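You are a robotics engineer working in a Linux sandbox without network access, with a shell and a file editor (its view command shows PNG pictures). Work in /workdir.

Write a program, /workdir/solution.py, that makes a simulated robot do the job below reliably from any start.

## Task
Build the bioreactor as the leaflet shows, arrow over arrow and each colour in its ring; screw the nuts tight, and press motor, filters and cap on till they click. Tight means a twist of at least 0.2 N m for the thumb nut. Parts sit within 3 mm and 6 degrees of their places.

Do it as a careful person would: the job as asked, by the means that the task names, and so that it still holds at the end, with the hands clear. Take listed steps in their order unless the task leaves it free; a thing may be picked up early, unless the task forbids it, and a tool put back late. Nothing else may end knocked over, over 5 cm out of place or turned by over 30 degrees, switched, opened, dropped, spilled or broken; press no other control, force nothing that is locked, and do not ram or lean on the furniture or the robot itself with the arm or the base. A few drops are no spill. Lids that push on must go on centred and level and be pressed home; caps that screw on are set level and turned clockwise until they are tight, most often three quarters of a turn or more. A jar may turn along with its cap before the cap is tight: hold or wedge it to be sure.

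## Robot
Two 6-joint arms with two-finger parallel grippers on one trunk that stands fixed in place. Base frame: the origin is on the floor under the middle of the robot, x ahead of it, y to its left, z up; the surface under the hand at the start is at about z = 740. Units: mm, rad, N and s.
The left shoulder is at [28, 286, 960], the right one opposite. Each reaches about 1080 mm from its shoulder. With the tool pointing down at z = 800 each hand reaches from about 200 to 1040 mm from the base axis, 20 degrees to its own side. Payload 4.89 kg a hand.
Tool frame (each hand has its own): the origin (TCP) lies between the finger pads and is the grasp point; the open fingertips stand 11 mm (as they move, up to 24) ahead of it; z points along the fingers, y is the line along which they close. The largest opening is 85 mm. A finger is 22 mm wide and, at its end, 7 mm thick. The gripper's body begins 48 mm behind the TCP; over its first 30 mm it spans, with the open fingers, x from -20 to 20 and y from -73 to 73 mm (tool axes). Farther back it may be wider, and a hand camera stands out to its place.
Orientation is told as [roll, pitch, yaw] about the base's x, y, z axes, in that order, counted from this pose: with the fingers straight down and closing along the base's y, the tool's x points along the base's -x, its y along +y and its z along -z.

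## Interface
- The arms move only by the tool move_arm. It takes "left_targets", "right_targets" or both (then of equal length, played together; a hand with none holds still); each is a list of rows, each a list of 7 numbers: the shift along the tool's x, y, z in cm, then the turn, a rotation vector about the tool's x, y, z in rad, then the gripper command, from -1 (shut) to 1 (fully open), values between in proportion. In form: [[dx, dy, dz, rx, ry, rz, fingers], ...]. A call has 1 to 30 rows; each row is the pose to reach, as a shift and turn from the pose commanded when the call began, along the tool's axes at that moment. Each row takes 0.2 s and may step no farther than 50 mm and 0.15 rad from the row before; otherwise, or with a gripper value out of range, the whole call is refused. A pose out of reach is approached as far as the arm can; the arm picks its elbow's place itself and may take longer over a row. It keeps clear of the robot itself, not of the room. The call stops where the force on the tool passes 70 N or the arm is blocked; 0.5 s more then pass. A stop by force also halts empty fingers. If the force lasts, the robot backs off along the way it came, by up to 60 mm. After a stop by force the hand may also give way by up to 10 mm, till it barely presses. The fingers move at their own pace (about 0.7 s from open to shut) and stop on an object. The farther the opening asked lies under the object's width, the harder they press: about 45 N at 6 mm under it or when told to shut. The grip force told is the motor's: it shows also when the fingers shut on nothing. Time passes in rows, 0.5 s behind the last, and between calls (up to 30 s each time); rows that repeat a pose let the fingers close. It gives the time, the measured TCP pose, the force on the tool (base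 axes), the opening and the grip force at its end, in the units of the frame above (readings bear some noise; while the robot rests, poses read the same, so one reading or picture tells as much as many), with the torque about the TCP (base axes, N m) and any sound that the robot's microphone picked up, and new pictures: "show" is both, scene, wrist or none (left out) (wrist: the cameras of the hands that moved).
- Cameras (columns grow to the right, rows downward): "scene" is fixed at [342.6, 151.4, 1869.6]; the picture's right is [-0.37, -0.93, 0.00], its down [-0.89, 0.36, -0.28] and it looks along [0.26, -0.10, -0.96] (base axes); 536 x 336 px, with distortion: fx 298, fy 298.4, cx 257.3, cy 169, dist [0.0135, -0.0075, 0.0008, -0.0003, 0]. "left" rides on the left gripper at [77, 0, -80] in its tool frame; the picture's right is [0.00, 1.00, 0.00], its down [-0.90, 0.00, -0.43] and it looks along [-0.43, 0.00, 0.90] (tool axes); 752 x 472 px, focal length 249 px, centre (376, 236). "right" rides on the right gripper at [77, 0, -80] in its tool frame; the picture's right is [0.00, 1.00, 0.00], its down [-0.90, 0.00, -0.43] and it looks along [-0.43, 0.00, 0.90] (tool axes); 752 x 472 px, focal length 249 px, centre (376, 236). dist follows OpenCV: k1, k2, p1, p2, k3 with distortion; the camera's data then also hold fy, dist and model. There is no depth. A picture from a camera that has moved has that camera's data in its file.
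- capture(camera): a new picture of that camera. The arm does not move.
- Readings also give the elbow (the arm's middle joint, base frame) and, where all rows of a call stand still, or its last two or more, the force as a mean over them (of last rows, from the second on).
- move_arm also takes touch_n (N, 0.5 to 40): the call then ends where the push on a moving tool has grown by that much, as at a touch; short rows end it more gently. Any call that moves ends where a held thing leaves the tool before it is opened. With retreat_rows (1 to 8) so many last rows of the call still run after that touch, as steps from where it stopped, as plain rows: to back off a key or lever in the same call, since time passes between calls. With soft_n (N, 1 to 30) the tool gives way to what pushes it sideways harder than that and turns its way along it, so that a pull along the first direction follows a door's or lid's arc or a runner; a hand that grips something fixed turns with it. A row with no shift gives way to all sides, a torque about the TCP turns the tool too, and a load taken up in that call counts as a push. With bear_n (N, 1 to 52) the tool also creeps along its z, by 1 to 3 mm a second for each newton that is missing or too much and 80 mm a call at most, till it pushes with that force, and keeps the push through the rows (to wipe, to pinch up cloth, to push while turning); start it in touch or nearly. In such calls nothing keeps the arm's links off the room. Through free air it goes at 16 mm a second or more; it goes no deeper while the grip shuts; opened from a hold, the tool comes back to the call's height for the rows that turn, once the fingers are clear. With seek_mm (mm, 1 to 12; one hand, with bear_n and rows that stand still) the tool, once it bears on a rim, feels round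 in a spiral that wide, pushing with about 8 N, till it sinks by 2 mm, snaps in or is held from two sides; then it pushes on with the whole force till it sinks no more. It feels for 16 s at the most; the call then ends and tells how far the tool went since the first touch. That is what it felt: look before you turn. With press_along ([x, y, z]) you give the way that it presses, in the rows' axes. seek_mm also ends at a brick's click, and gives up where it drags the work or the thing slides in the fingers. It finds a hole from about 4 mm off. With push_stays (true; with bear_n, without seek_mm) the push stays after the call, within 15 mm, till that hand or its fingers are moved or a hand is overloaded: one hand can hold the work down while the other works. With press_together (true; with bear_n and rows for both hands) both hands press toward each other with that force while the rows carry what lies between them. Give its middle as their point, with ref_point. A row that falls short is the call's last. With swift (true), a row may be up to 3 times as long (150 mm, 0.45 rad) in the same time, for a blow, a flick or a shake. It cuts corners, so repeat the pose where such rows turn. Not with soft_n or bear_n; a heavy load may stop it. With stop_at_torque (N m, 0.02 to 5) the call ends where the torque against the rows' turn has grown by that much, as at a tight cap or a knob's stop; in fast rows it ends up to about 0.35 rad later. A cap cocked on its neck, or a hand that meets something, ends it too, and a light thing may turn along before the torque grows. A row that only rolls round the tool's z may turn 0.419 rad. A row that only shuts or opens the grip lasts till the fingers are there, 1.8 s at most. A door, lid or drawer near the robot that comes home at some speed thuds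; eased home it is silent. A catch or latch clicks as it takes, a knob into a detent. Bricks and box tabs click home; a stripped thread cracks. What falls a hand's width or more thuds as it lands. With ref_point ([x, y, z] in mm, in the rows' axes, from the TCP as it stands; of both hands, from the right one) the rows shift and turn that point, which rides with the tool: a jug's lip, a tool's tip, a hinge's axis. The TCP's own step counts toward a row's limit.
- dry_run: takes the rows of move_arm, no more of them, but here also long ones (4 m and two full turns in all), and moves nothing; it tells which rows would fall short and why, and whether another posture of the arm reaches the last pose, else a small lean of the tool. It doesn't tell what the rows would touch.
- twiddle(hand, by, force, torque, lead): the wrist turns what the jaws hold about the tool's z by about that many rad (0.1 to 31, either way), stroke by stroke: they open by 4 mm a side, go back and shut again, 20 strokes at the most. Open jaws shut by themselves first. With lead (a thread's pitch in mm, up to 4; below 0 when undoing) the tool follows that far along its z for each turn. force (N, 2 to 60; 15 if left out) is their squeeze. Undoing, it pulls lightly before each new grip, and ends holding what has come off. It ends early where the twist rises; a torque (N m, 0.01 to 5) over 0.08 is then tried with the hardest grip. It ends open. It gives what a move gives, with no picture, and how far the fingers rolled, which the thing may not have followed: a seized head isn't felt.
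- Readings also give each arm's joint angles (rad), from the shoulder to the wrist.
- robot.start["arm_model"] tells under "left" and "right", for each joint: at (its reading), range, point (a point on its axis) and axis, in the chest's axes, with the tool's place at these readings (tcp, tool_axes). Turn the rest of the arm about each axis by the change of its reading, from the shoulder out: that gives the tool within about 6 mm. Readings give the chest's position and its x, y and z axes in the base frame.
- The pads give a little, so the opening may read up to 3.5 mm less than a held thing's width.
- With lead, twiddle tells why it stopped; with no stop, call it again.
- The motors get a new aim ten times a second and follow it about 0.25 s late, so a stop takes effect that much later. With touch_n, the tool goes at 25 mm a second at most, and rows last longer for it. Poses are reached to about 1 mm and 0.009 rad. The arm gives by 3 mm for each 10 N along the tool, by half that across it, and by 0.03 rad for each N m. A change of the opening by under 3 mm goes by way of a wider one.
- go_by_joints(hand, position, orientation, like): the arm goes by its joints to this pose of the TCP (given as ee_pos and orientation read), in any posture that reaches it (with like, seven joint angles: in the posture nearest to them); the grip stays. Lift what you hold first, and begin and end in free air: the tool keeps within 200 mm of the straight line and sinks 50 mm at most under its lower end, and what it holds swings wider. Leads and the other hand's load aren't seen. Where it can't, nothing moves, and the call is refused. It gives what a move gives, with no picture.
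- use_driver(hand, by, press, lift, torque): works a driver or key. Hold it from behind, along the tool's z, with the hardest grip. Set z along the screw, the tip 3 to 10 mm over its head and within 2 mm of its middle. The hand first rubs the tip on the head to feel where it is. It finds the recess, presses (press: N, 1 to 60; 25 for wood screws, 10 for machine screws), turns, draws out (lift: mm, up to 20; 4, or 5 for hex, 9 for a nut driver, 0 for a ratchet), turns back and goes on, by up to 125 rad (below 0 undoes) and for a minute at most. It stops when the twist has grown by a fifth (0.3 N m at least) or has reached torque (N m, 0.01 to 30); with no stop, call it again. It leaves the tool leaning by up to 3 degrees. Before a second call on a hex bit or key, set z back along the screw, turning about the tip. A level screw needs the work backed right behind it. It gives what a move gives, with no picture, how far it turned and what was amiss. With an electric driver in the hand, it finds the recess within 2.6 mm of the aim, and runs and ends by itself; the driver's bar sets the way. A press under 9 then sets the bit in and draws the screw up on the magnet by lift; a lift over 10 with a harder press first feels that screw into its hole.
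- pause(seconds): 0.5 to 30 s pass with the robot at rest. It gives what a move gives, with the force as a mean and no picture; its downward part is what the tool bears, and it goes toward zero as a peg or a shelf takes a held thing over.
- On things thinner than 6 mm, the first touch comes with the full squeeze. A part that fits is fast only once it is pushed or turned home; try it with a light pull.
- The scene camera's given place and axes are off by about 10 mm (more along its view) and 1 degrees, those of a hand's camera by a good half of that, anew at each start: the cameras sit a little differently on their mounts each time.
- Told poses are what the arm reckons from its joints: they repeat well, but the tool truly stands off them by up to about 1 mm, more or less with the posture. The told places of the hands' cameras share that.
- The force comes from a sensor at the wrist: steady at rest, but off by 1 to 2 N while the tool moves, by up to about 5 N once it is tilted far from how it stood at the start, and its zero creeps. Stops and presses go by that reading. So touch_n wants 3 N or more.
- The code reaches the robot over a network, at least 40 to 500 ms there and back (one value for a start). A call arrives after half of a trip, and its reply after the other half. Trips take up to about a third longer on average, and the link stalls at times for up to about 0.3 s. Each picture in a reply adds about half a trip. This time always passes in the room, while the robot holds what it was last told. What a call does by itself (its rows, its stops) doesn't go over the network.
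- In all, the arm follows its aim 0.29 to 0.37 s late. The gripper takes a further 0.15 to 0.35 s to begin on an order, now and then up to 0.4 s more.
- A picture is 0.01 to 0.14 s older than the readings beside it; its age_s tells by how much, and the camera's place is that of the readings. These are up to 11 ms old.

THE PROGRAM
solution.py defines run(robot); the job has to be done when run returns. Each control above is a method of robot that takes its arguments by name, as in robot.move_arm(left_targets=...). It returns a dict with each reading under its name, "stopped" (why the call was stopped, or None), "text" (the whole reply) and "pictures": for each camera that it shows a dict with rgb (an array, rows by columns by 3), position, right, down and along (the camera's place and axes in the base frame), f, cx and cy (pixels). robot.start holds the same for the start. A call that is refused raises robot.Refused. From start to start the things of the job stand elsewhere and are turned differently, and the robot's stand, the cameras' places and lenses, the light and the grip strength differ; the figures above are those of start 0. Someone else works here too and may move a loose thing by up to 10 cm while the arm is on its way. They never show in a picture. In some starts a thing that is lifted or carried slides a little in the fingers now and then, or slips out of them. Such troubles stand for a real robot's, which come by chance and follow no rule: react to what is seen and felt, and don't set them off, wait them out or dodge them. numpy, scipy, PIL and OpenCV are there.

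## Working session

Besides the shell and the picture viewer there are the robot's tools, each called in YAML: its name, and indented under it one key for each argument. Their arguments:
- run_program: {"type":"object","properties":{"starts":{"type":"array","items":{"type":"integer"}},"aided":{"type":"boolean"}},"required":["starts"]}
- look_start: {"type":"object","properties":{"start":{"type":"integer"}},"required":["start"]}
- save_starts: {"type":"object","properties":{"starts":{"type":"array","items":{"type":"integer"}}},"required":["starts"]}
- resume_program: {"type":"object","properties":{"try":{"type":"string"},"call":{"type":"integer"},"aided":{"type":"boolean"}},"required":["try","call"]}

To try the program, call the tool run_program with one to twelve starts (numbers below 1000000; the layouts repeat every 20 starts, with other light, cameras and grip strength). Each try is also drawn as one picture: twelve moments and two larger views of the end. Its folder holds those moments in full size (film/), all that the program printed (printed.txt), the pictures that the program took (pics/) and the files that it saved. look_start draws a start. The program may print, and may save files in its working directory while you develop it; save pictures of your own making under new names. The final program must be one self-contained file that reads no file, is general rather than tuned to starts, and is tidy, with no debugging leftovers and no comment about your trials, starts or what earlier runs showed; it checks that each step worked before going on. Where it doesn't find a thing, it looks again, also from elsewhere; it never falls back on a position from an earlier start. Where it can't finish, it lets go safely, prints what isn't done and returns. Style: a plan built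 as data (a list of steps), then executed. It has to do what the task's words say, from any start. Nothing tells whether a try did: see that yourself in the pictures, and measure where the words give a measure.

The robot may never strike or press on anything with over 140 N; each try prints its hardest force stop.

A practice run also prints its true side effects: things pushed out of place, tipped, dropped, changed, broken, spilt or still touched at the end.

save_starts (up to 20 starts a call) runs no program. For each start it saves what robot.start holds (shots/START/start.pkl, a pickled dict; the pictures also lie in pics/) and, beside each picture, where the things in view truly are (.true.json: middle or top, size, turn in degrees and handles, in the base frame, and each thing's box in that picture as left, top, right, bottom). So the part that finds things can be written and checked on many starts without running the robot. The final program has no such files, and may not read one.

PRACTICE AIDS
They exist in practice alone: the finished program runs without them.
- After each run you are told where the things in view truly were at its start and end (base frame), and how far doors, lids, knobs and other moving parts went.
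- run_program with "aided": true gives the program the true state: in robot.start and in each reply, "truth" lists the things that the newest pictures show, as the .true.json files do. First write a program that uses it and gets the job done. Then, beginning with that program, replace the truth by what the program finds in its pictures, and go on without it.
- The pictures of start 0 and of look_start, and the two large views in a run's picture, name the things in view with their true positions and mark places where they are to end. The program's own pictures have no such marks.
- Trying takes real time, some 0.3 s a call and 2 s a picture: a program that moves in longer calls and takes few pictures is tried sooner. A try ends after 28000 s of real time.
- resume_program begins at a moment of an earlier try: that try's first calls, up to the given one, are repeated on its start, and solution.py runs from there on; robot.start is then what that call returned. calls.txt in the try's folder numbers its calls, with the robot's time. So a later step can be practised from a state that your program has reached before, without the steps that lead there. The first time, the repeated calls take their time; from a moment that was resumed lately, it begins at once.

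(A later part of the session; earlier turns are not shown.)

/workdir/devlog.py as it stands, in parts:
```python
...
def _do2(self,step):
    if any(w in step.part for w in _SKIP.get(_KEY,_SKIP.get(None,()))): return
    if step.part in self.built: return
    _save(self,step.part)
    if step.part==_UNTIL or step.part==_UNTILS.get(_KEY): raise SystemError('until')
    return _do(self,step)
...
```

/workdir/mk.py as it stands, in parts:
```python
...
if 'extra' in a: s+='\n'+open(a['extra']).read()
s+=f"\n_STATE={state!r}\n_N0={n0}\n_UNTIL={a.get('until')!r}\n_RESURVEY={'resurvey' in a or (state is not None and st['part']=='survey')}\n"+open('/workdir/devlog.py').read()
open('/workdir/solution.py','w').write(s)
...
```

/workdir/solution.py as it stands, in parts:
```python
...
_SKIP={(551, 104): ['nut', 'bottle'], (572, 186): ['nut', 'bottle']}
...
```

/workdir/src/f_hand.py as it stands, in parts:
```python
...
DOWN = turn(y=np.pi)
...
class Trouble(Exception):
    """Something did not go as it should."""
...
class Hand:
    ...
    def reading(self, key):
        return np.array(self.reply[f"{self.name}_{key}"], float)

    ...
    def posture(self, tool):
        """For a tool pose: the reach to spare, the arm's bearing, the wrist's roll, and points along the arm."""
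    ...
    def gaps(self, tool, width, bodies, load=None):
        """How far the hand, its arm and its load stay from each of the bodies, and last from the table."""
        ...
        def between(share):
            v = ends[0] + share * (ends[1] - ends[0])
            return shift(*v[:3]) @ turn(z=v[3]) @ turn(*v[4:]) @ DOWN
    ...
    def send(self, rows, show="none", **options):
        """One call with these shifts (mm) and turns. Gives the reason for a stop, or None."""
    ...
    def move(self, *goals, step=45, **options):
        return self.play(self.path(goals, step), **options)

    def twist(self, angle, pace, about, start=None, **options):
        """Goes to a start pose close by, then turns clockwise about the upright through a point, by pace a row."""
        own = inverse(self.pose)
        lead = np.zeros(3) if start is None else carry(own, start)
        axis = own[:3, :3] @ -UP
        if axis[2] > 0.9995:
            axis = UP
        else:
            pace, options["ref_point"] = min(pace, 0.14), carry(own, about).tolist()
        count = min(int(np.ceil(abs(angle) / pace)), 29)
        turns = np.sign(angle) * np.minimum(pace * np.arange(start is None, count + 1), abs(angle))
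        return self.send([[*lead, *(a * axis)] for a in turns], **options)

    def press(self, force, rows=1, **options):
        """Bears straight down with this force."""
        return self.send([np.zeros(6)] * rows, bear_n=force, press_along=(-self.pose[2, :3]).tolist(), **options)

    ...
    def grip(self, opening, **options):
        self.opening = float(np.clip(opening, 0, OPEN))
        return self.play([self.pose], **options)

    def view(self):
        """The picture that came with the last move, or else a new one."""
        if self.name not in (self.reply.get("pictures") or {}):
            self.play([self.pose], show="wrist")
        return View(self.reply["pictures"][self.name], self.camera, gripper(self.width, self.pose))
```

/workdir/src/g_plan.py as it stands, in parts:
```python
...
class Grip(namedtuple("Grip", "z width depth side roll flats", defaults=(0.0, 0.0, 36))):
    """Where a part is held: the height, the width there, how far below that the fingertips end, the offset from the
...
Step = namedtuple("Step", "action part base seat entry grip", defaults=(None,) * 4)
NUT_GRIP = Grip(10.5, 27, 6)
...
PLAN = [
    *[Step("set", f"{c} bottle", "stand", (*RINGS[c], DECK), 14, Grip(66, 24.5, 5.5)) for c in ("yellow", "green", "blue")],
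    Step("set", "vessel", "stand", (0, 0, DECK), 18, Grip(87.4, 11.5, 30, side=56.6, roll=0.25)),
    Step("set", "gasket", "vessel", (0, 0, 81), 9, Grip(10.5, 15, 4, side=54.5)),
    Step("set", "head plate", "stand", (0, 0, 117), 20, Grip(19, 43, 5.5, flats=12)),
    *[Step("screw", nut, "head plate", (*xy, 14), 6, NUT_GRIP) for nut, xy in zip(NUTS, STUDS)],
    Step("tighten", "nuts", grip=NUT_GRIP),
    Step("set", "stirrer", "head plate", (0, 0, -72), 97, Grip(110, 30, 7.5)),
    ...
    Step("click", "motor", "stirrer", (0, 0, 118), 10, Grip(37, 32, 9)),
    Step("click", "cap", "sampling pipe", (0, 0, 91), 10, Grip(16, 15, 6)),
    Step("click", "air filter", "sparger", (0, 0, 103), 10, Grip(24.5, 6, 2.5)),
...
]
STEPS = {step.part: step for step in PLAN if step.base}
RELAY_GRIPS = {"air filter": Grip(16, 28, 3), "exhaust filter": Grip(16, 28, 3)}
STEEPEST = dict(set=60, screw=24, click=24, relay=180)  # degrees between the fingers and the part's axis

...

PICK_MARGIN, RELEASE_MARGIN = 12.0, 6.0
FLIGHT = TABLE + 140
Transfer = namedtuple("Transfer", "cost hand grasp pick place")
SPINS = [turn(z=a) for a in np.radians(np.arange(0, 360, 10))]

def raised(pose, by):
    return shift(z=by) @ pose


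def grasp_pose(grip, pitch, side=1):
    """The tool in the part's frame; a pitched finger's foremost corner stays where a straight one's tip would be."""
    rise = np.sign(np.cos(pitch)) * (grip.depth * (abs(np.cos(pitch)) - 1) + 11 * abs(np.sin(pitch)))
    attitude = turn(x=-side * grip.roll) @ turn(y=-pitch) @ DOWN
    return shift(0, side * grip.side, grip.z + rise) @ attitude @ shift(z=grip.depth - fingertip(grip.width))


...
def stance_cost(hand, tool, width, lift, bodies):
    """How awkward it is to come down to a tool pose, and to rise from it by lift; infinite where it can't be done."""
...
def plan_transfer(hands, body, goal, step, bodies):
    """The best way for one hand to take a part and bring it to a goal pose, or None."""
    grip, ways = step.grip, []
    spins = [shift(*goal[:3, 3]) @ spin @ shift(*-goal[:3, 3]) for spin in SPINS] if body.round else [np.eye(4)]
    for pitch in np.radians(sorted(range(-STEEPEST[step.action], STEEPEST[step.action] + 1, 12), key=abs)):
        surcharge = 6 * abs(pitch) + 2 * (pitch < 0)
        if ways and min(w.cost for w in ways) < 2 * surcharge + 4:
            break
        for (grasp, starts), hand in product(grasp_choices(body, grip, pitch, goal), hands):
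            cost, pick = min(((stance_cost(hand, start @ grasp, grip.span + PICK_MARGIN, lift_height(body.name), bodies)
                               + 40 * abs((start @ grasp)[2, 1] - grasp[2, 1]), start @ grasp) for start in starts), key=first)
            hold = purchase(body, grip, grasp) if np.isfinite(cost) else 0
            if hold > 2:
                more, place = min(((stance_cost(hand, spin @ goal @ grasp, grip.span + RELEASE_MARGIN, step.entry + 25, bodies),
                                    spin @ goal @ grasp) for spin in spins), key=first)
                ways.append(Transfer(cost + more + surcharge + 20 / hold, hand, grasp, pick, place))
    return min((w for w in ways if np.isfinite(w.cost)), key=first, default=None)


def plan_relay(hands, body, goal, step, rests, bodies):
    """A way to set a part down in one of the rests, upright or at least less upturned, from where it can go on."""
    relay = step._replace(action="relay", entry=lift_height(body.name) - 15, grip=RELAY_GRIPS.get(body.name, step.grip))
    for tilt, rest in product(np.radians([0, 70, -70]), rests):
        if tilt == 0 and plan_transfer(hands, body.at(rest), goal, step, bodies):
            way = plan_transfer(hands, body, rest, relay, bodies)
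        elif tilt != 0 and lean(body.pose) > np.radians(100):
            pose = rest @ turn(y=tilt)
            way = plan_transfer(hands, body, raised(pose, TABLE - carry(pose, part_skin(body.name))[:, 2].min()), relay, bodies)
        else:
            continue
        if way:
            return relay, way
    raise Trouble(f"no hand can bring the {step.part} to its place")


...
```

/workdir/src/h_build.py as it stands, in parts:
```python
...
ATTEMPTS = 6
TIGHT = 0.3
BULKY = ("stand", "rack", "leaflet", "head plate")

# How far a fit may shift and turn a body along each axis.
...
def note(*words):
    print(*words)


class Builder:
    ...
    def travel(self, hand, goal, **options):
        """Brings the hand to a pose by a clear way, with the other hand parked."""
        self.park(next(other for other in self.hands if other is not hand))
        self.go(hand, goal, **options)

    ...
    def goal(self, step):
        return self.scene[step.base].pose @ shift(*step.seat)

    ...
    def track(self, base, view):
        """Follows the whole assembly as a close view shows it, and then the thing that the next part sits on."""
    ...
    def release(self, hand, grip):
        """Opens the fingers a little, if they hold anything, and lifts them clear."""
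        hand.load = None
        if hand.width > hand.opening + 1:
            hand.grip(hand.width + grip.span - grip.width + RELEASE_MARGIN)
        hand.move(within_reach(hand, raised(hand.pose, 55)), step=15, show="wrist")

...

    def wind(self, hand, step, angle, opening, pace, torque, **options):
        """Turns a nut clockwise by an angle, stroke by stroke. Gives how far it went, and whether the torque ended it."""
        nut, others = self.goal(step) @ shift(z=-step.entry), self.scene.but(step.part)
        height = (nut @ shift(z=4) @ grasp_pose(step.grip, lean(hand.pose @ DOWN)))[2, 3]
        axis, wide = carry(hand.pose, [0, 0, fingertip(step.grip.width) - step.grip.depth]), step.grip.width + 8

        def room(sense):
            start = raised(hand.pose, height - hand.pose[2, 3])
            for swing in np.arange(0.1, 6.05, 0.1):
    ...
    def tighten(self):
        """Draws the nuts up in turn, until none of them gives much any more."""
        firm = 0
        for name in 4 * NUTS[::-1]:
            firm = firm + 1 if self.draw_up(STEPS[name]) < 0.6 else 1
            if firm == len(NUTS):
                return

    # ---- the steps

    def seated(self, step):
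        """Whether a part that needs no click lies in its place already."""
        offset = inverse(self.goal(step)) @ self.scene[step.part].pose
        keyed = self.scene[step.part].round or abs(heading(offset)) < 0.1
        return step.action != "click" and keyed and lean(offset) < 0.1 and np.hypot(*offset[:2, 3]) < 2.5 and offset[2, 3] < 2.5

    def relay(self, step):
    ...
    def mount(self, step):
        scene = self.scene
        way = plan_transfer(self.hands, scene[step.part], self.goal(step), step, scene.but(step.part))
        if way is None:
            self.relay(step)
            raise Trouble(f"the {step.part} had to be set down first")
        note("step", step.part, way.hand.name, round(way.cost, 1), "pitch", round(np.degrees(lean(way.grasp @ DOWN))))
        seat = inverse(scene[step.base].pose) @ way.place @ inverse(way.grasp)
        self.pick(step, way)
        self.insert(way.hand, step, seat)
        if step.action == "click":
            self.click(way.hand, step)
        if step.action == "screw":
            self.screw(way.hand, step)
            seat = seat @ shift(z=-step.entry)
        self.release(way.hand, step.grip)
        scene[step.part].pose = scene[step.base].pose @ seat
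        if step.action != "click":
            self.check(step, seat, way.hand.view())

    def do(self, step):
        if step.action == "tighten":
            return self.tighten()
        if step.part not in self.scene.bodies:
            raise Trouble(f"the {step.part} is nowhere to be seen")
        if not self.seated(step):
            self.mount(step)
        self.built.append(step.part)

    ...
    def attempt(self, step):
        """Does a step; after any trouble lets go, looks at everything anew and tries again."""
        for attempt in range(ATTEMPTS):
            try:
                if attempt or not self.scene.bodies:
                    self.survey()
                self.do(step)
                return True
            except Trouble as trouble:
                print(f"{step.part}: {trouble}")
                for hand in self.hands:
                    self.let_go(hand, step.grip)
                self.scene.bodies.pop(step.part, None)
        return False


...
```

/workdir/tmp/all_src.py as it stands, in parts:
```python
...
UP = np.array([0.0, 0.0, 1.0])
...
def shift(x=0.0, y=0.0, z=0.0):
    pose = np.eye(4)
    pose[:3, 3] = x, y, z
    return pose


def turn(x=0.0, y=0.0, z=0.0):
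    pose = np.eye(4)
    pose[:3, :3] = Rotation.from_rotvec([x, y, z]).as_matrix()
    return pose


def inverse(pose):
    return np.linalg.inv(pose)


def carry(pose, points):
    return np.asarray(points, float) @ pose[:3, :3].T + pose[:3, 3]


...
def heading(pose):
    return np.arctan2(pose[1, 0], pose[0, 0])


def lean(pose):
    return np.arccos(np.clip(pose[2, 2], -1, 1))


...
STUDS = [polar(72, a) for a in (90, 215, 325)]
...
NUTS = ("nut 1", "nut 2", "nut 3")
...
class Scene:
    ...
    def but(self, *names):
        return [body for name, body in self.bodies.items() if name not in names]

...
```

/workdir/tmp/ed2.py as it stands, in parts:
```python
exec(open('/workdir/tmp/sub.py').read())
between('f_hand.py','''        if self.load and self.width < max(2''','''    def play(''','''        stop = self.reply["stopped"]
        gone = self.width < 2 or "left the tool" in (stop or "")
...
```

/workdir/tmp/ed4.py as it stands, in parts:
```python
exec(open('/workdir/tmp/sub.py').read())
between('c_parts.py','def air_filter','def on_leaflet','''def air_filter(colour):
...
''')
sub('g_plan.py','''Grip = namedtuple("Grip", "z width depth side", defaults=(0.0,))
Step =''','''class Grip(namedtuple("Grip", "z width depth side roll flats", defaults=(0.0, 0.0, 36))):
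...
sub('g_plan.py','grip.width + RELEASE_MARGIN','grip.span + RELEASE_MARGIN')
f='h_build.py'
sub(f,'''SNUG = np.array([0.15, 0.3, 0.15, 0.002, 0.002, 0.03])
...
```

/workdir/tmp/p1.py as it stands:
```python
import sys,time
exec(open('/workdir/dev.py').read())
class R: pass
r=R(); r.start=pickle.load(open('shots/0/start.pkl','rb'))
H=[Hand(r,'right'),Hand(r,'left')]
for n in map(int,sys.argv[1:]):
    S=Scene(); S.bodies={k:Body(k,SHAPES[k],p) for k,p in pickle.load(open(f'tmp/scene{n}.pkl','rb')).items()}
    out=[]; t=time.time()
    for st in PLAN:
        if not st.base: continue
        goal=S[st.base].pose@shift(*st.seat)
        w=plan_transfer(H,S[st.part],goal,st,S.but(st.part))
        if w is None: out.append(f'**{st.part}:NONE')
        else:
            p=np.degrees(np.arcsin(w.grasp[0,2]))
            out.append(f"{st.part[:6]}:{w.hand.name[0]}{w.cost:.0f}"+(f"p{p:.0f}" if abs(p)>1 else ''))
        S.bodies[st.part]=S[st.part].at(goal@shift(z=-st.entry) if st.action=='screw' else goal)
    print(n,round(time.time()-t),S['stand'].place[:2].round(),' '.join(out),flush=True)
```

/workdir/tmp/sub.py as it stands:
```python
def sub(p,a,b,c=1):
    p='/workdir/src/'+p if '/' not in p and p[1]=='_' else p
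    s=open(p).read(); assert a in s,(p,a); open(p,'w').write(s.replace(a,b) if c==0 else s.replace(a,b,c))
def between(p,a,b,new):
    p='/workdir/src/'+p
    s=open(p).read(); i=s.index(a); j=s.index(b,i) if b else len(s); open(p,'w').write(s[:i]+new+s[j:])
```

```bash
cd /workdir && cat > tmp/ed5.py <<'E'
exec(open('/workdir/tmp/sub.py').read())
f='g_plan.py'
sub(f,'''    *[Step("screw", nut, "head plate", (*xy, 14), 6, NUT_GRIP) for nut, xy in zip(NUTS, STUDS)],
''','''    *[Step(action, nut, "head plate", (*xy, 14), 6, NUT_GRIP) for nut, xy in zip(NUTS, STUDS) for action in ("set", "screw")],
''')
sub(f,'STEPS = {step.part: step for step in PLAN if step.base}','STEPS = {step.part: step for step in PLAN if step.action in ("set", "click")}')
sub(f,'Grip(16, 15, 6)','Grip(17.5, 15, 3.5)')
sub(f,'STEEPEST = dict(set=60, screw=24, click=24, relay=180)','STEEPEST = dict(set=60, click=24, relay=180)')
sub(f,'''    for pitch in np.radians(sorted(range(-STEEPEST[step.action], STEEPEST[step.action] + 1, 12), key=abs)):
''','''    for pitch in np.radians([p for p in PITCHES if abs(p) <= STEEPEST[step.action]]):
''')
sub(f,'''SPINS = [''','''PITCHES = sorted([6, 18, *range(-180, 181, 12)], key=abs)
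SPINS = [''')
sub(f,'''def plan_relay(''','''def plan_stance(hands, nut, grip, bodies):
    """The hand and the grasp that turn a nut best, upright if they can, and the tool pose in the middle of its stroke."""
    ways = []
    for pitch in np.radians([0, 12, 18, 24]):
        grasp = grasp_pose(grip, pitch)
        for hand in hands:
            costs = [stance_cost(hand, nut @ spin @ grasp, grip.width + STROKE_MARGIN, 20, bodies) for spin in SPINS]
            costs = np.max([np.roll(costs, k) for k in range(-4, 5)], 0)
            tool = nut @ SPINS[costs.argmin()] @ grasp
            ways.append(Transfer(costs.min() + 30 * pitch, hand, grasp, tool, tool))
    return min((w for w in ways if np.isfinite(w.cost)), key=first, default=None)


def plan_relay(''')
sub(f,'PICK_MARGIN, RELEASE_MARGIN = 12.0, 6.0','PICK_MARGIN, STROKE_MARGIN, RELEASE_MARGIN = 12.0, 8.0, 6.0')
f='f_hand.py'
between(f,'    def twist(','    def press(','''    def twist(self, angle, pace, about, rise=0.0, **options):
        """Turns clockwise about the upright through a point, by pace a row, having first risen by some mm."""
        own = inverse(self.pose)
        axis = own[:3, :3] @ -UP
        if axis[2] > 0.999:
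            axis = UP
        else:
            pace, options["ref_point"] = min(pace, 0.14), carry(own, about).tolist()
        if "bear_n" in options:
            options["press_along"] = axis.tolist()
        count = min(int(np.ceil(abs(angle) / pace)), 29)
        turns = np.sign(angle) * np.minimum(pace * np.arange(rise == 0, count + 1), abs(angle))
        return self.send([[*(-rise * axis), *(a * axis)] for a in turns], **options)

''')
f='h_build.py'
between(f,'    def wind(','    # ---- the steps','''    def approach(self, step):
        """Puts the open fingers around a nut that stands on its stud."""
        others = self.scene.but(step.part)
        way = plan_stance(self.hands, self.goal(step) @ shift(z=-NUT_SINK), step.grip, others)
        if way is None:
            raise Trouble(f"no hand can reach the {step.part}")
        note("stance", step.part, way.hand.name, round(way.cost, 1), "pitch", round(np.degrees(lean(way.grasp @ DOWN))))
        hand, stance = way.hand, inverse(self.scene[step.base].pose) @ way.place
        hand.opening = step.grip.width + STROKE_MARGIN
        self.travel(hand, raised(self.scene[step.base].pose @ stance, 22), show="wrist")
        self.track(step.base, hand.view())
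        if hand.move(self.scene[step.base].pose @ stance, step=5, touch_n=5):
            raise Trouble(f"the fingers met something at the {step.part}")
        return way

    def wind(self, way, step, angle, opening, pace, torque, **options):
        """Turns a nut clockwise by an angle, stroke by stroke. Gives how far it went, and whether the torque ended it."""
        hand, others, wide = way.hand, self.scene.but(step.part), step.grip.width + STROKE_MARGIN
        centre = self.goal(step)[:3, 3] - NUT_SINK * UP
        longest = 1.8 if lean(way.grasp @ DOWN) > 0.05 else 6.0

        def stance(swing=0.0):
            return shift(*centre) @ turn(z=heading(hand.pose @ inverse(way.grasp)) - swing) @ way.grasp

        def room(sense):
            for swing in np.arange(0.1, longest + 0.15, 0.1):
                tool = stance(sense * swing)
                if hand.posture(tool).spare < 6 or hand.gaps(tool, wide, others).min() < 1.5:
                    break
            return swing - 0.1

        turned = 0.0
        while turned < angle - 0.1:
            wanted = min(angle - turned, 29 * pace)
            if room(1) < min(wanted, 2.5):
                if hand.width < wide - 2:
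                    hand.grip(wide)
                hand.twist(-min(room(-1), angle - turned - room(1) + 0.2), 0.4, centre, (stance() - hand.pose)[2, 3])
            for _ in range(2):
                if hand.width > wide - 2 and np.linalg.norm((stance() - hand.pose)[:2, 3]) > 1:
                    hand.move(stance())
            if room(1) < 0.2:
                raise Trouble(f"there is no room to turn the {step.part}")
            if hand.opening != opening:
                hand.grip(opening)
            if abs(hand.width - step.grip.width) > 2 or hand.reading("grip_force") < 2:
                raise Trouble(f"the fingers missed the {step.part}")
            roll, growth = hand.posture(hand.pose).roll, np.clip(torque - hand.reading("torque")[2], 0.1, torque + 0.03)
            stop = hand.twist(min(room(1), wanted), pace, centre, stop_at_torque=float(growth), **options)
            turned += max(roll - hand.posture(hand.pose).roll, 0.1)
            tight = "torque" in (stop or "") or hand.reading("torque")[2] > 0.85 * torque
            if stop or tight:
                return turned, tight
        return turned, False

    def screw(self, step):
        """Starts a nut on its thread and runs it down, lightly held, to just over the plate."""
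        way, light = self.approach(step), step.grip.width - 2.8
        turned = self.wind(way, step, 8, light, 0.4, 0.14, bear_n=3)[0]
        turned += self.wind(way, step, 34 - turned, light, 0.4, 0.14)[0]
        note("  run down", turned)
        self.release(way.hand, step.grip)
        self.scene[step.part].pose = self.goal(step) @ shift(z=-step.entry)

    def draw_up(self, step):
        """Tightens one nut with the hardest grip. Gives how far it turned."""
        way = self.approach(step)
        turned, tight = self.wind(way, step, 50, 0, 0.12, TIGHT, bear_n=3)
        note("  tightened", step.part, turned, tight)
        self.release(way.hand, step.grip)
        if not tight:
            raise Trouble(f"the {step.part} does not get tight")
        return turned

    def tighten(self):
        """Draws the nuts up in turn, until none of them gives much any more."""
        firm = 0
        for name in 4 * NUTS[::-1]:
            firm = firm + 1 if self.draw_up(STEPS[name]) < 0.6 else 1
            if firm == len(NUTS):
                return

''')
sub(f,'''TIGHT = 0.3
''','''TIGHT = 0.3
NUT_SINK = 2.0  # how far the fingers hold a nut below where it first stands on its stud
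''')
sub(f,'''        if step.action == "screw":
            self.screw(way.hand, step)
            seat = seat @ shift(z=-step.entry)
''','')
sub(f,'''            return self.tighten()
''','''            return self.tighten()
        if step.action == "screw":
            return self.screw(step)
''')
sub(f,'''                self.scene.bodies.pop(step.part, None)
''','''                if step.part not in self.built:
                    self.scene.bodies.pop(step.part, None)
''')
sub('/workdir/devlog.py','''    if any(w in step.part for w in _SKIP.get(_KEY,_SKIP.get(None,()))): return
    if step.part in self.built: return
''','''    if any(w in step.part or w==step.action for w in _SKIP.get(_KEY,_SKIP.get(None,()))): return
    if step.part in self.built and step.action!='screw': return
''')
s=open('/workdir/tmp/p1.py').read()
s=s.replace("        w=plan_transfer(H,S[st.part],goal,st,S.but(st.part))","        w=plan_stance(H,goal@shift(z=-2),st.grip,S.but(st.part)) if st.action=='screw' else plan_transfer(H,S[st.part],goal,st,S.but(st.part))").replace("{st.part[:6]}","{'S' if st.action=='screw' else st.part[:5]}")
open('/workdir/tmp/p1.py','w').write(s)
E
python3 tmp/ed5.py && (python3 tmp/p1.py 0 1 3 4 > tmp/o1.txt &  python3 tmp/p1.py 5 8 9 10 > tmp/o2.txt; wait; cat tmp/o1.txt tmp/o2.txt)
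```

```text
0 30 [678. -50.] yello:r2 green:r3 blue :r3 vesse:l2 gaske:r11 head :l3 nut 1:l4 S:r2 nut 2:r4 S:r2 nut 3:r4 S:r2 stirr:r4 tempe:r7p6 oxyge:r11 acidi:r10 sampl:r15 sparg:r14 conde:r3 motor:l2 cap:r14p12 air f:r7p6 exhau:r4
1 31 [777.  47.] yello:r2 green:r3 blue :r2 vesse:l2 gaske:l11 head :l3 nut 1:l6p6 S:l4 nut 2:l5 S:l2 nut 3:r5 S:r2 stirr:r6p6 tempe:r9 oxyge:r11 acidi:r12 sampl:r19p6 sparg:r17p6 conde:r6p6 motor:r3 cap:l14p6 air f:l7p6 exhau:r11p12
3 34 [828.  13.] yello:r2 green:r4 blue :r2 vesse:l2 gaske:l11 head :l4 nut 1:r21p12 S:l11p12 nut 2:l5 S:l2 nut 3:r5 S:r2 stirr:r10p18 tempe:r10p6 oxyge:r12p6 acidi:r12p18 sampl:r20p12 sparg:r23p12 conde:r6p12 motor:l5 cap:l23p6 air f:l7p6 exhau:r8p12
4 40 [757.   5.] yello:r5p6 green:r7p12 blue :r5 vesse:l2 gaske:l11 head :l3 nut 1:l5 S:l2 nut 2:r4 S:r2 nut 3:r6p6 S:r3 stirr:l16p36 tempe:r7p6 oxyge:r11 acidi:r10 sampl:r16 sparg:r14p6 conde:r4 motor:l2 cap:r15 air f:l7p6 exhau:r5
5 30 [714. -30.] yello:r2 green:r2 blue :r2 vesse:l2 gaske:l11 head :l2 nut 1:r5 S:r2 nut 2:l5 S:l2 nut 3:r6p6 S:r2 stirr:r5 tempe:r7 oxyge:r10 acidi:r10 sampl:r15 sparg:r14 conde:r3 motor:r3 cap:r12p6 air f:l7p6 exhau:r4
8 30 [760.  45.] yello:r2 green:r2 blue :r2 vesse:l2 gaske:l11 head :l3 nut 1:l6p6 S:l3 nut 2:r9p12 S:l2 nut 3:r5 S:r2 stirr:r7p12 tempe:r8 oxyge:r11 acidi:r11 sampl:r16 sparg:r16p6 conde:r4p6 motor:l3 cap:r21p18 air f:l9p6 exhau:r6p6
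9 40 [633.  60.] yello:l2 green:r4 blue :r3 vesse:l2 gaske:l11 head :l3 nut 1:l4 S:l2 nut 2:r12 S:r2 nut 3:l4 S:l2 stirr:r4 tempe:r7p6 oxyge:r11 acidi:r10 sampl:r15 sparg:r14 conde:r3 motor:l2 cap:l11p6 air f:r7p6 exhau:l4
10 32 [816. -10.] yello:r6p6 green:r4 blue :r8p18 vesse:l2 gaske:r11 head :l4 nut 1:r5 S:r2 nut 2:r6p6 S:r4 nut 3:l6p6 S:l4 stirr:r7p6 tempe:r10p6 oxyge:r12p18 acidi:r13p12 sampl:r16p6 sparg:r15p6 conde:r3 motor:r4 cap:r17p6 air f:r8p6 exhau:r4
```

```bash
cd /workdir && python3 - <<'E'
exec(open('/workdir/tmp/sub.py').read())
sub('g_plan.py','surcharge = 6 * abs(pitch) + 2 * (pitch < 0)','surcharge = 6 * abs(pitch) + (pitch != 0) + 2 * (pitch < 0)')
E
python3 tmp/p2.py 0 cap | grep -v " 24 "; python3 tmp/p2.py 8 cap | grep -v " 24 "
```

```text
stand: [678.23 -50.01 740.  ] yaw 12.18 lean 0.00
cap from [ 972.93 -276.01  740.  ] to [689.85 -13.84 889.  ]
   right 0 pick (inf, -3, np.float64(18.6), 'table') 0
   right 0 place (np.float64(10.6), 133, np.float64(3.8), 'condenser') 14
   right 6 pick (np.float64(1.8), 25, np.float64(18.6), 'table') 15
   right 6 place (np.float64(7.8), 53, np.float64(7.4), 'condenser') 9
   right 12 pick (np.float64(1.3), 49, np.float64(18.6), 'table') 17
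   right 12 place (np.float64(7.0), 50, np.float64(7.4), 'condenser') 9
   left 0 pick (inf, -228, np.float64(18.6), 'table') 0
   left 0 place (np.float64(10.8), 119, np.float64(3.8), 'condenser') 14
   left 6 pick (inf, -200, np.float64(18.6), 'table') 0
   left 6 place (np.float64(7.1), 121, np.float64(7.4), 'condenser') 10
   left 12 pick (inf, -173, np.float64(18.6), 'table') 0
   left 12 place (np.float64(6.3), 123, np.float64(7.4), 'condenser') 11
stand: [759.93  44.53 740.  ] yaw -90.06 lean 0.00
cap from [897.1    0.41 740.  ] to [792.82  25.5  889.  ]
   right 0 pick (inf, -15, np.float64(0.8), 'head plate') 0
   right 0 place (np.float64(11.8), 30, np.float64(3.8), 'condenser') 14
   right 6 pick (inf, 13, np.float64(-1.5), 'head plate') 0
   right 6 place (np.float64(8.6), 24, np.float64(7.4), 'motor') 8
   right 12 pick (inf, -1, np.float64(4.2), 'head plate') 0
   right 12 place (np.float64(8.3), 19, np.float64(8.6), 'motor') 5
   left 0 pick (inf, -15, np.float64(0.8), 'head plate') 0
   left 0 place (np.float64(10.9), 54, np.float64(3.8), 'condenser') 12
   left 6 pick (inf, 0, np.float64(-1.5), 'head plate') 0
   left 6 place (np.float64(8.7), 26, np.float64(7.4), 'motor') 8
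   left 12 pick (inf, 22, np.float64(-3.8), 'head plate') 0
   left 12 place (np.float64(14.0), 10, np.float64(3.2), 'motor') 4
```

```bash
cd /workdir && python3 mk.py skip=bottle,nut,probe wall=1500
```

```text
(no output)
```

run_program:
  starts: [4,11,12,16]

```text
start 4: the program ran to its end; ended at 1008 s after 250 calls; force stops 0; side effects: none; picture: runs/015_start4/film.png
truly, at the start (base frame, mm): bioreactor stand middle [787.0, 3.0, 809.0], turned -8.0 degrees; base bottle middle [612.0, -100.0, 776.0], turned 175.0 degrees; antifoam bottle middle [629.0, -239.0, 776.0], turned 152.0 degrees; glucose bottle middle [957.0, -350.0, 776.0], turned 140.0 degrees; culture vessel middle [580.0, 548.0, 785.0], turned -159.0 degrees; vessel gasket middle [598.0, 307.0, 746.0], turned -101.0 degrees; head plate middle [792.0, 421.0, 753.0], turned 3.0 degrees; acidity probe middle [791.0, -155.0, 827.0], turned -90.0 degrees; oxygen probe middle [791.0, -205.0, 827.0], turned -90.0 degrees; temperature probe middle [791.0, -255.0, 827.0], turned -90.0 degrees; gas sparger middle [791.0, -305.0, 820.0], turned -90.0 degrees; sampling pipe middle [839.0, -305.0, 826.0], turned -90.0 degrees; exhaust condenser middle [839.0, -250.0, 869.0], turned -90.0 degrees; stirrer shaft middle [696.0, -152.0, 765.0], turned 92.0 degrees; thumb nut middle [533.0, 43.0, 748.0], turned -106.0 degrees; thumb nut middle [618.0, 55.0, 748.0], turned -70.0 degrees
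truly, at the end (base frame, mm): bioreactor stand middle [787.0, 3.0, 809.0], turned -8.0 degrees; base bottle middle [612.0, -100.0, 776.0], turned 175.0 degrees; antifoam bottle middle [629.0, -239.0, 776.0], turned 152.0 degrees; glucose bottle middle [957.0, -350.0, 776.0], turned 140.0 degrees; culture vessel middle [758.0, 5.0, 809.0], turned 152.0 degrees; head plate middle [758.0, 5.0, 870.0], turned -8.0 degrees; acidity probe middle [791.0, -155.0, 827.0], turned -90.0 degrees; oxygen probe middle [791.0, -205.0, 827.0], turned -90.0 degrees; temperature probe middle [791.0, -255.0, 827.0], turned -90.0 degrees; gas sparger middle [791.0, -305.0, 820.0], turned -90.0 degrees; sampling pipe middle [839.0, -305.0, 826.0], turned -90.0 degrees; exhaust condenser middle [839.0, -250.0, 869.0], turned -90.0 degrees; stirrer shaft middle [696.0, -152.0, 765.0], turned 92.0 degrees; thumb nut middle [533.0, 43.0, 748.0], turned -106.0 degrees; thumb nut middle [618.0, 55.0, 748.0], turned -70.0 degrees; thumb nut middle [731.0, 258.0, 748.0], turned -125.0 degrees
stirrer: no hand can bring the stirrer to its place
stirrer: the stirrer is nowhere to be seen
stirrer: the stirrer is nowhere to be seen
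stirrer: the stirrer is nowhere to be seen
stirrer: the stirrer is nowhere to be seen
stirrer: the stirrer is nowhere to be seen
Not done: set stirrer, set temperature probe, set oxygen probe, set acidity probe, set sampling pipe, set sparger, set condenser, click motor, click cap, click air filter, click exhaust filter

start 11: the program ran to its end; ended at 762 s after 231 calls; force stops 0; side effects: none; picture: runs/015_start11/film.png
truly, at the start (base frame, mm): bioreactor stand middle [675.0, 16.0, 809.0], turned -91.0 degrees; base bottle middle [508.0, -196.0, 776.0], turned 42.0 degrees; antifoam bottle middle [447.0, 53.0, 776.0], turned 136.0 degrees; glucose bottle middle [494.0, -407.0, 776.0], turned -40.0 degrees; culture vessel middle [469.0, 493.0, 785.0], turned -92.0 degrees; vessel gasket middle [660.0, 253.0, 746.0], turned 67.0 degrees; head plate middle [640.0, 456.0, 753.0], turned 4.0 degrees; acidity probe middle [665.0, -232.0, 827.0], turned -85.0 degrees; oxygen probe middle [669.0, -282.0, 827.0], turned -85.0 degrees; temperature probe middle [673.0, -331.0, 827.0], turned -85.0 degrees; gas sparger middle [677.0, -381.0, 820.0], turned -85.0 degrees; sampling pipe middle [725.0, -377.0, 826.0], turned -85.0 degrees; exhaust condenser middle [720.0, -322.0, 869.0], turned -85.0 degrees; stirrer shaft middle [670.0, -180.0, 813.0], turned 114.0 degrees; thumb nut middle [454.0, 242.0, 748.0], turned -58.0 degrees; thumb nut middle [494.0, -44.0, 748.0], turned 7.0 degrees
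truly, at the end (base frame, mm): bioreactor stand middle [675.0, 16.0, 809.0], turned -91.0 degrees; base bottle middle [508.0, -196.0, 776.0], turned 42.0 degrees; antifoam bottle middle [447.0, 53.0, 776.0], turned 136.0 degrees; glucose bottle middle [494.0, -407.0, 776.0], turned -40.0 degrees; culture vessel middle [674.0, 47.0, 809.0], turned -152.0 degrees; head plate middle [674.0, 47.0, 870.0], turned -91.0 degrees; acidity probe middle [665.0, -232.0, 827.0], turned -85.0 degrees; oxygen probe middle [669.0, -282.0, 827.0], turned -85.0 degrees; temperature probe middle [673.0, -331.0, 827.0], turned -85.0 degrees; gas sparger middle [675.0, 85.0, 841.0], turned 89.0 degrees; sampling pipe middle [707.0, 27.0, 847.0], turned -71.0 degrees; exhaust condenser middle [707.0, 65.0, 890.0], turned -47.0 degrees; stirrer shaft middle [674.0, 47.0, 849.0], turned 47.0 degrees; thumb nut middle [454.0, 242.0, 748.0], turned -58.0 degrees; thumb nut middle [494.0, -44.0, 748.0], turned 7.0 degrees; thumb nut middle [491.0, 125.0, 748.0], turned 65.0 degrees
vessel: the vessel is not where it was
The bioreactor is built.

start 12: the program ran to its end; ended at 1286 s after 325 calls; force stops 0; side effects: none; picture: runs/015_start12/film.png
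truly, at the start (base frame, mm): bioreactor stand middle [612.0, -85.0, 809.0], turned -90.0 degrees; base bottle middle [469.0, -43.0, 776.0], turned 146.0 degrees; antifoam bottle middle [478.0, -196.0, 776.0], turned -81.0 degrees; glucose bottle middle [709.0, -504.0, 776.0], turned -177.0 degrees; culture vessel middle [477.0, 353.0, 785.0], turned 136.0 degrees; vessel gasket middle [476.0, 159.0, 746.0], turned -17.0 degrees; head plate middle [670.0, 228.0, 753.0], turned -88.0 degrees; acidity probe middle [653.0, -276.0, 827.0], turned -95.0 degrees; oxygen probe middle [648.0, -326.0, 827.0], turned -95.0 degrees; temperature probe middle [643.0, -376.0, 827.0], turned -95.0 degrees; gas sparger middle [638.0, -426.0, 820.0], turned -95.0 degrees; sampling pipe middle [686.0, -430.0, 826.0], turned -95.0 degrees; exhaust condenser middle [691.0, -376.0, 869.0], turned -95.0 degrees; stirrer shaft middle [789.0, -428.0, 804.0], turned 157.0 degrees; thumb nut middle [480.0, -136.0, 748.0], turned -138.0 degrees; thumb nut middle [751.0, -121.0, 748.0], turned 73.0 degrees
truly, at the end (base frame, mm): bioreactor stand middle [612.0, -85.0, 809.0], turned -90.0 degrees; base bottle middle [469.0, -43.0, 776.0], turned 146.0 degrees; antifoam bottle middle [478.0, -196.0, 776.0], turned -81.0 degrees; glucose bottle middle [709.0, -504.0, 776.0], turned -177.0 degrees; culture vessel middle [611.0, -56.0, 809.0], turned 106.0 degrees; head plate middle [610.0, -55.0, 870.0], turned -90.0 degrees; acidity probe middle [653.0, -276.0, 827.0], turned -95.0 degrees; oxygen probe middle [648.0, -326.0, 827.0], turned -95.0 degrees; temperature probe middle [643.0, -376.0, 827.0], turned -95.0 degrees; gas sparger middle [610.0, -18.0, 841.0], turned -60.0 degrees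; sampling pipe middle [644.0, -74.0, 847.0], turned -70.0 degrees; exhaust condenser middle [643.0, -36.0, 890.0], turned -60.0 degrees; stirrer shaft middle [610.0, -55.0, 849.0], turned -173.0 degrees; thumb nut middle [480.0, -136.0, 748.0], turned -138.0 degrees; thumb nut middle [751.0, -121.0, 748.0], turned 73.0 degrees; thumb nut middle [418.0, -234.0, 748.0], turned -87.0 degrees
air filter: the air filter is nowhere to be seen
air filter: the air filter is not where it was
air filter: the air filter is nowhere to be seen
air filter: the air filter is not where it was
air filter: the air filter is nowhere to be seen

start 16: the program ran to its end; ended at 518 s after 161 calls; force stops 0; side effects: none; picture: runs/015_start16/film.png
truly, at the start (base frame, mm): bioreactor stand middle [823.0, -52.0, 809.0], turned -86.0 degrees; base bottle middle [662.0, -115.0, 776.0], turned 145.0 degrees; antifoam bottle middle [667.0, -246.0, 776.0], turned -100.0 degrees; glucose bottle middle [656.0, -187.0, 776.0], turned 147.0 degrees; culture vessel middle [655.0, 375.0, 785.0], turned -91.0 degrees; vessel gasket middle [644.0, 194.0, 746.0], turned -98.0 degrees; head plate middle [840.0, 262.0, 753.0], turned 163.0 degrees; acidity probe middle [844.0, -255.0, 827.0], turned -97.0 degrees; oxygen probe middle [838.0, -305.0, 827.0], turned -97.0 degrees; temperature probe middle [833.0, -354.0, 827.0], turned -97.0 degrees; gas sparger middle [827.0, -404.0, 820.0], turned -97.0 degrees; sampling pipe middle [874.0, -409.0, 826.0], turned -97.0 degrees; exhaust condenser middle [881.0, -355.0, 869.0], turned -97.0 degrees; stirrer shaft middle [753.0, -500.0, 804.0], turned -163.0 degrees; thumb nut middle [686.0, -39.0, 748.0], turned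 -113.0 degrees; thumb nut middle [952.0, 67.0, 748.0], turned 88.0 degrees
truly, at the end (base frame, mm): bioreactor stand middle [823.0, -52.0, 809.0], turned -86.0 degrees; base bottle middle [662.0, -115.0, 776.0], turned 145.0 degrees; antifoam bottle middle [667.0, -246.0, 776.0], turned -100.0 degrees; glucose bottle middle [656.0, -187.0, 776.0], turned 147.0 degrees; culture vessel middle [820.0, -22.0, 809.0], turned -109.0 degrees; head plate middle [818.0, -22.0, 870.0], turned -86.0 degrees; acidity probe middle [844.0, -255.0, 827.0], turned -97.0 degrees; oxygen probe middle [838.0, -305.0, 827.0], turned -97.0 degrees; temperature probe middle [833.0, -354.0, 827.0], turned -97.0 degrees; gas sparger middle [815.0, 16.0, 841.0], turned -46.0 degrees; sampling pipe middle [852.0, -38.0, 847.0], turned -160.0 degrees; exhaust condenser middle [849.0, -1.0, 890.0], turned -54.0 degrees; stirrer shaft middle [818.0, -22.0, 849.0], turned -120.0 degrees; thumb nut middle [686.0, -39.0, 748.0], turned -113.0 degrees; thumb nut middle [952.0, 67.0, 748.0], turned 88.0 degrees; thumb nut middle [579.0, -223.0, 748.0], turned -74.0 degrees
cap: the cap is not where it was
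The bioreactor is built.
```

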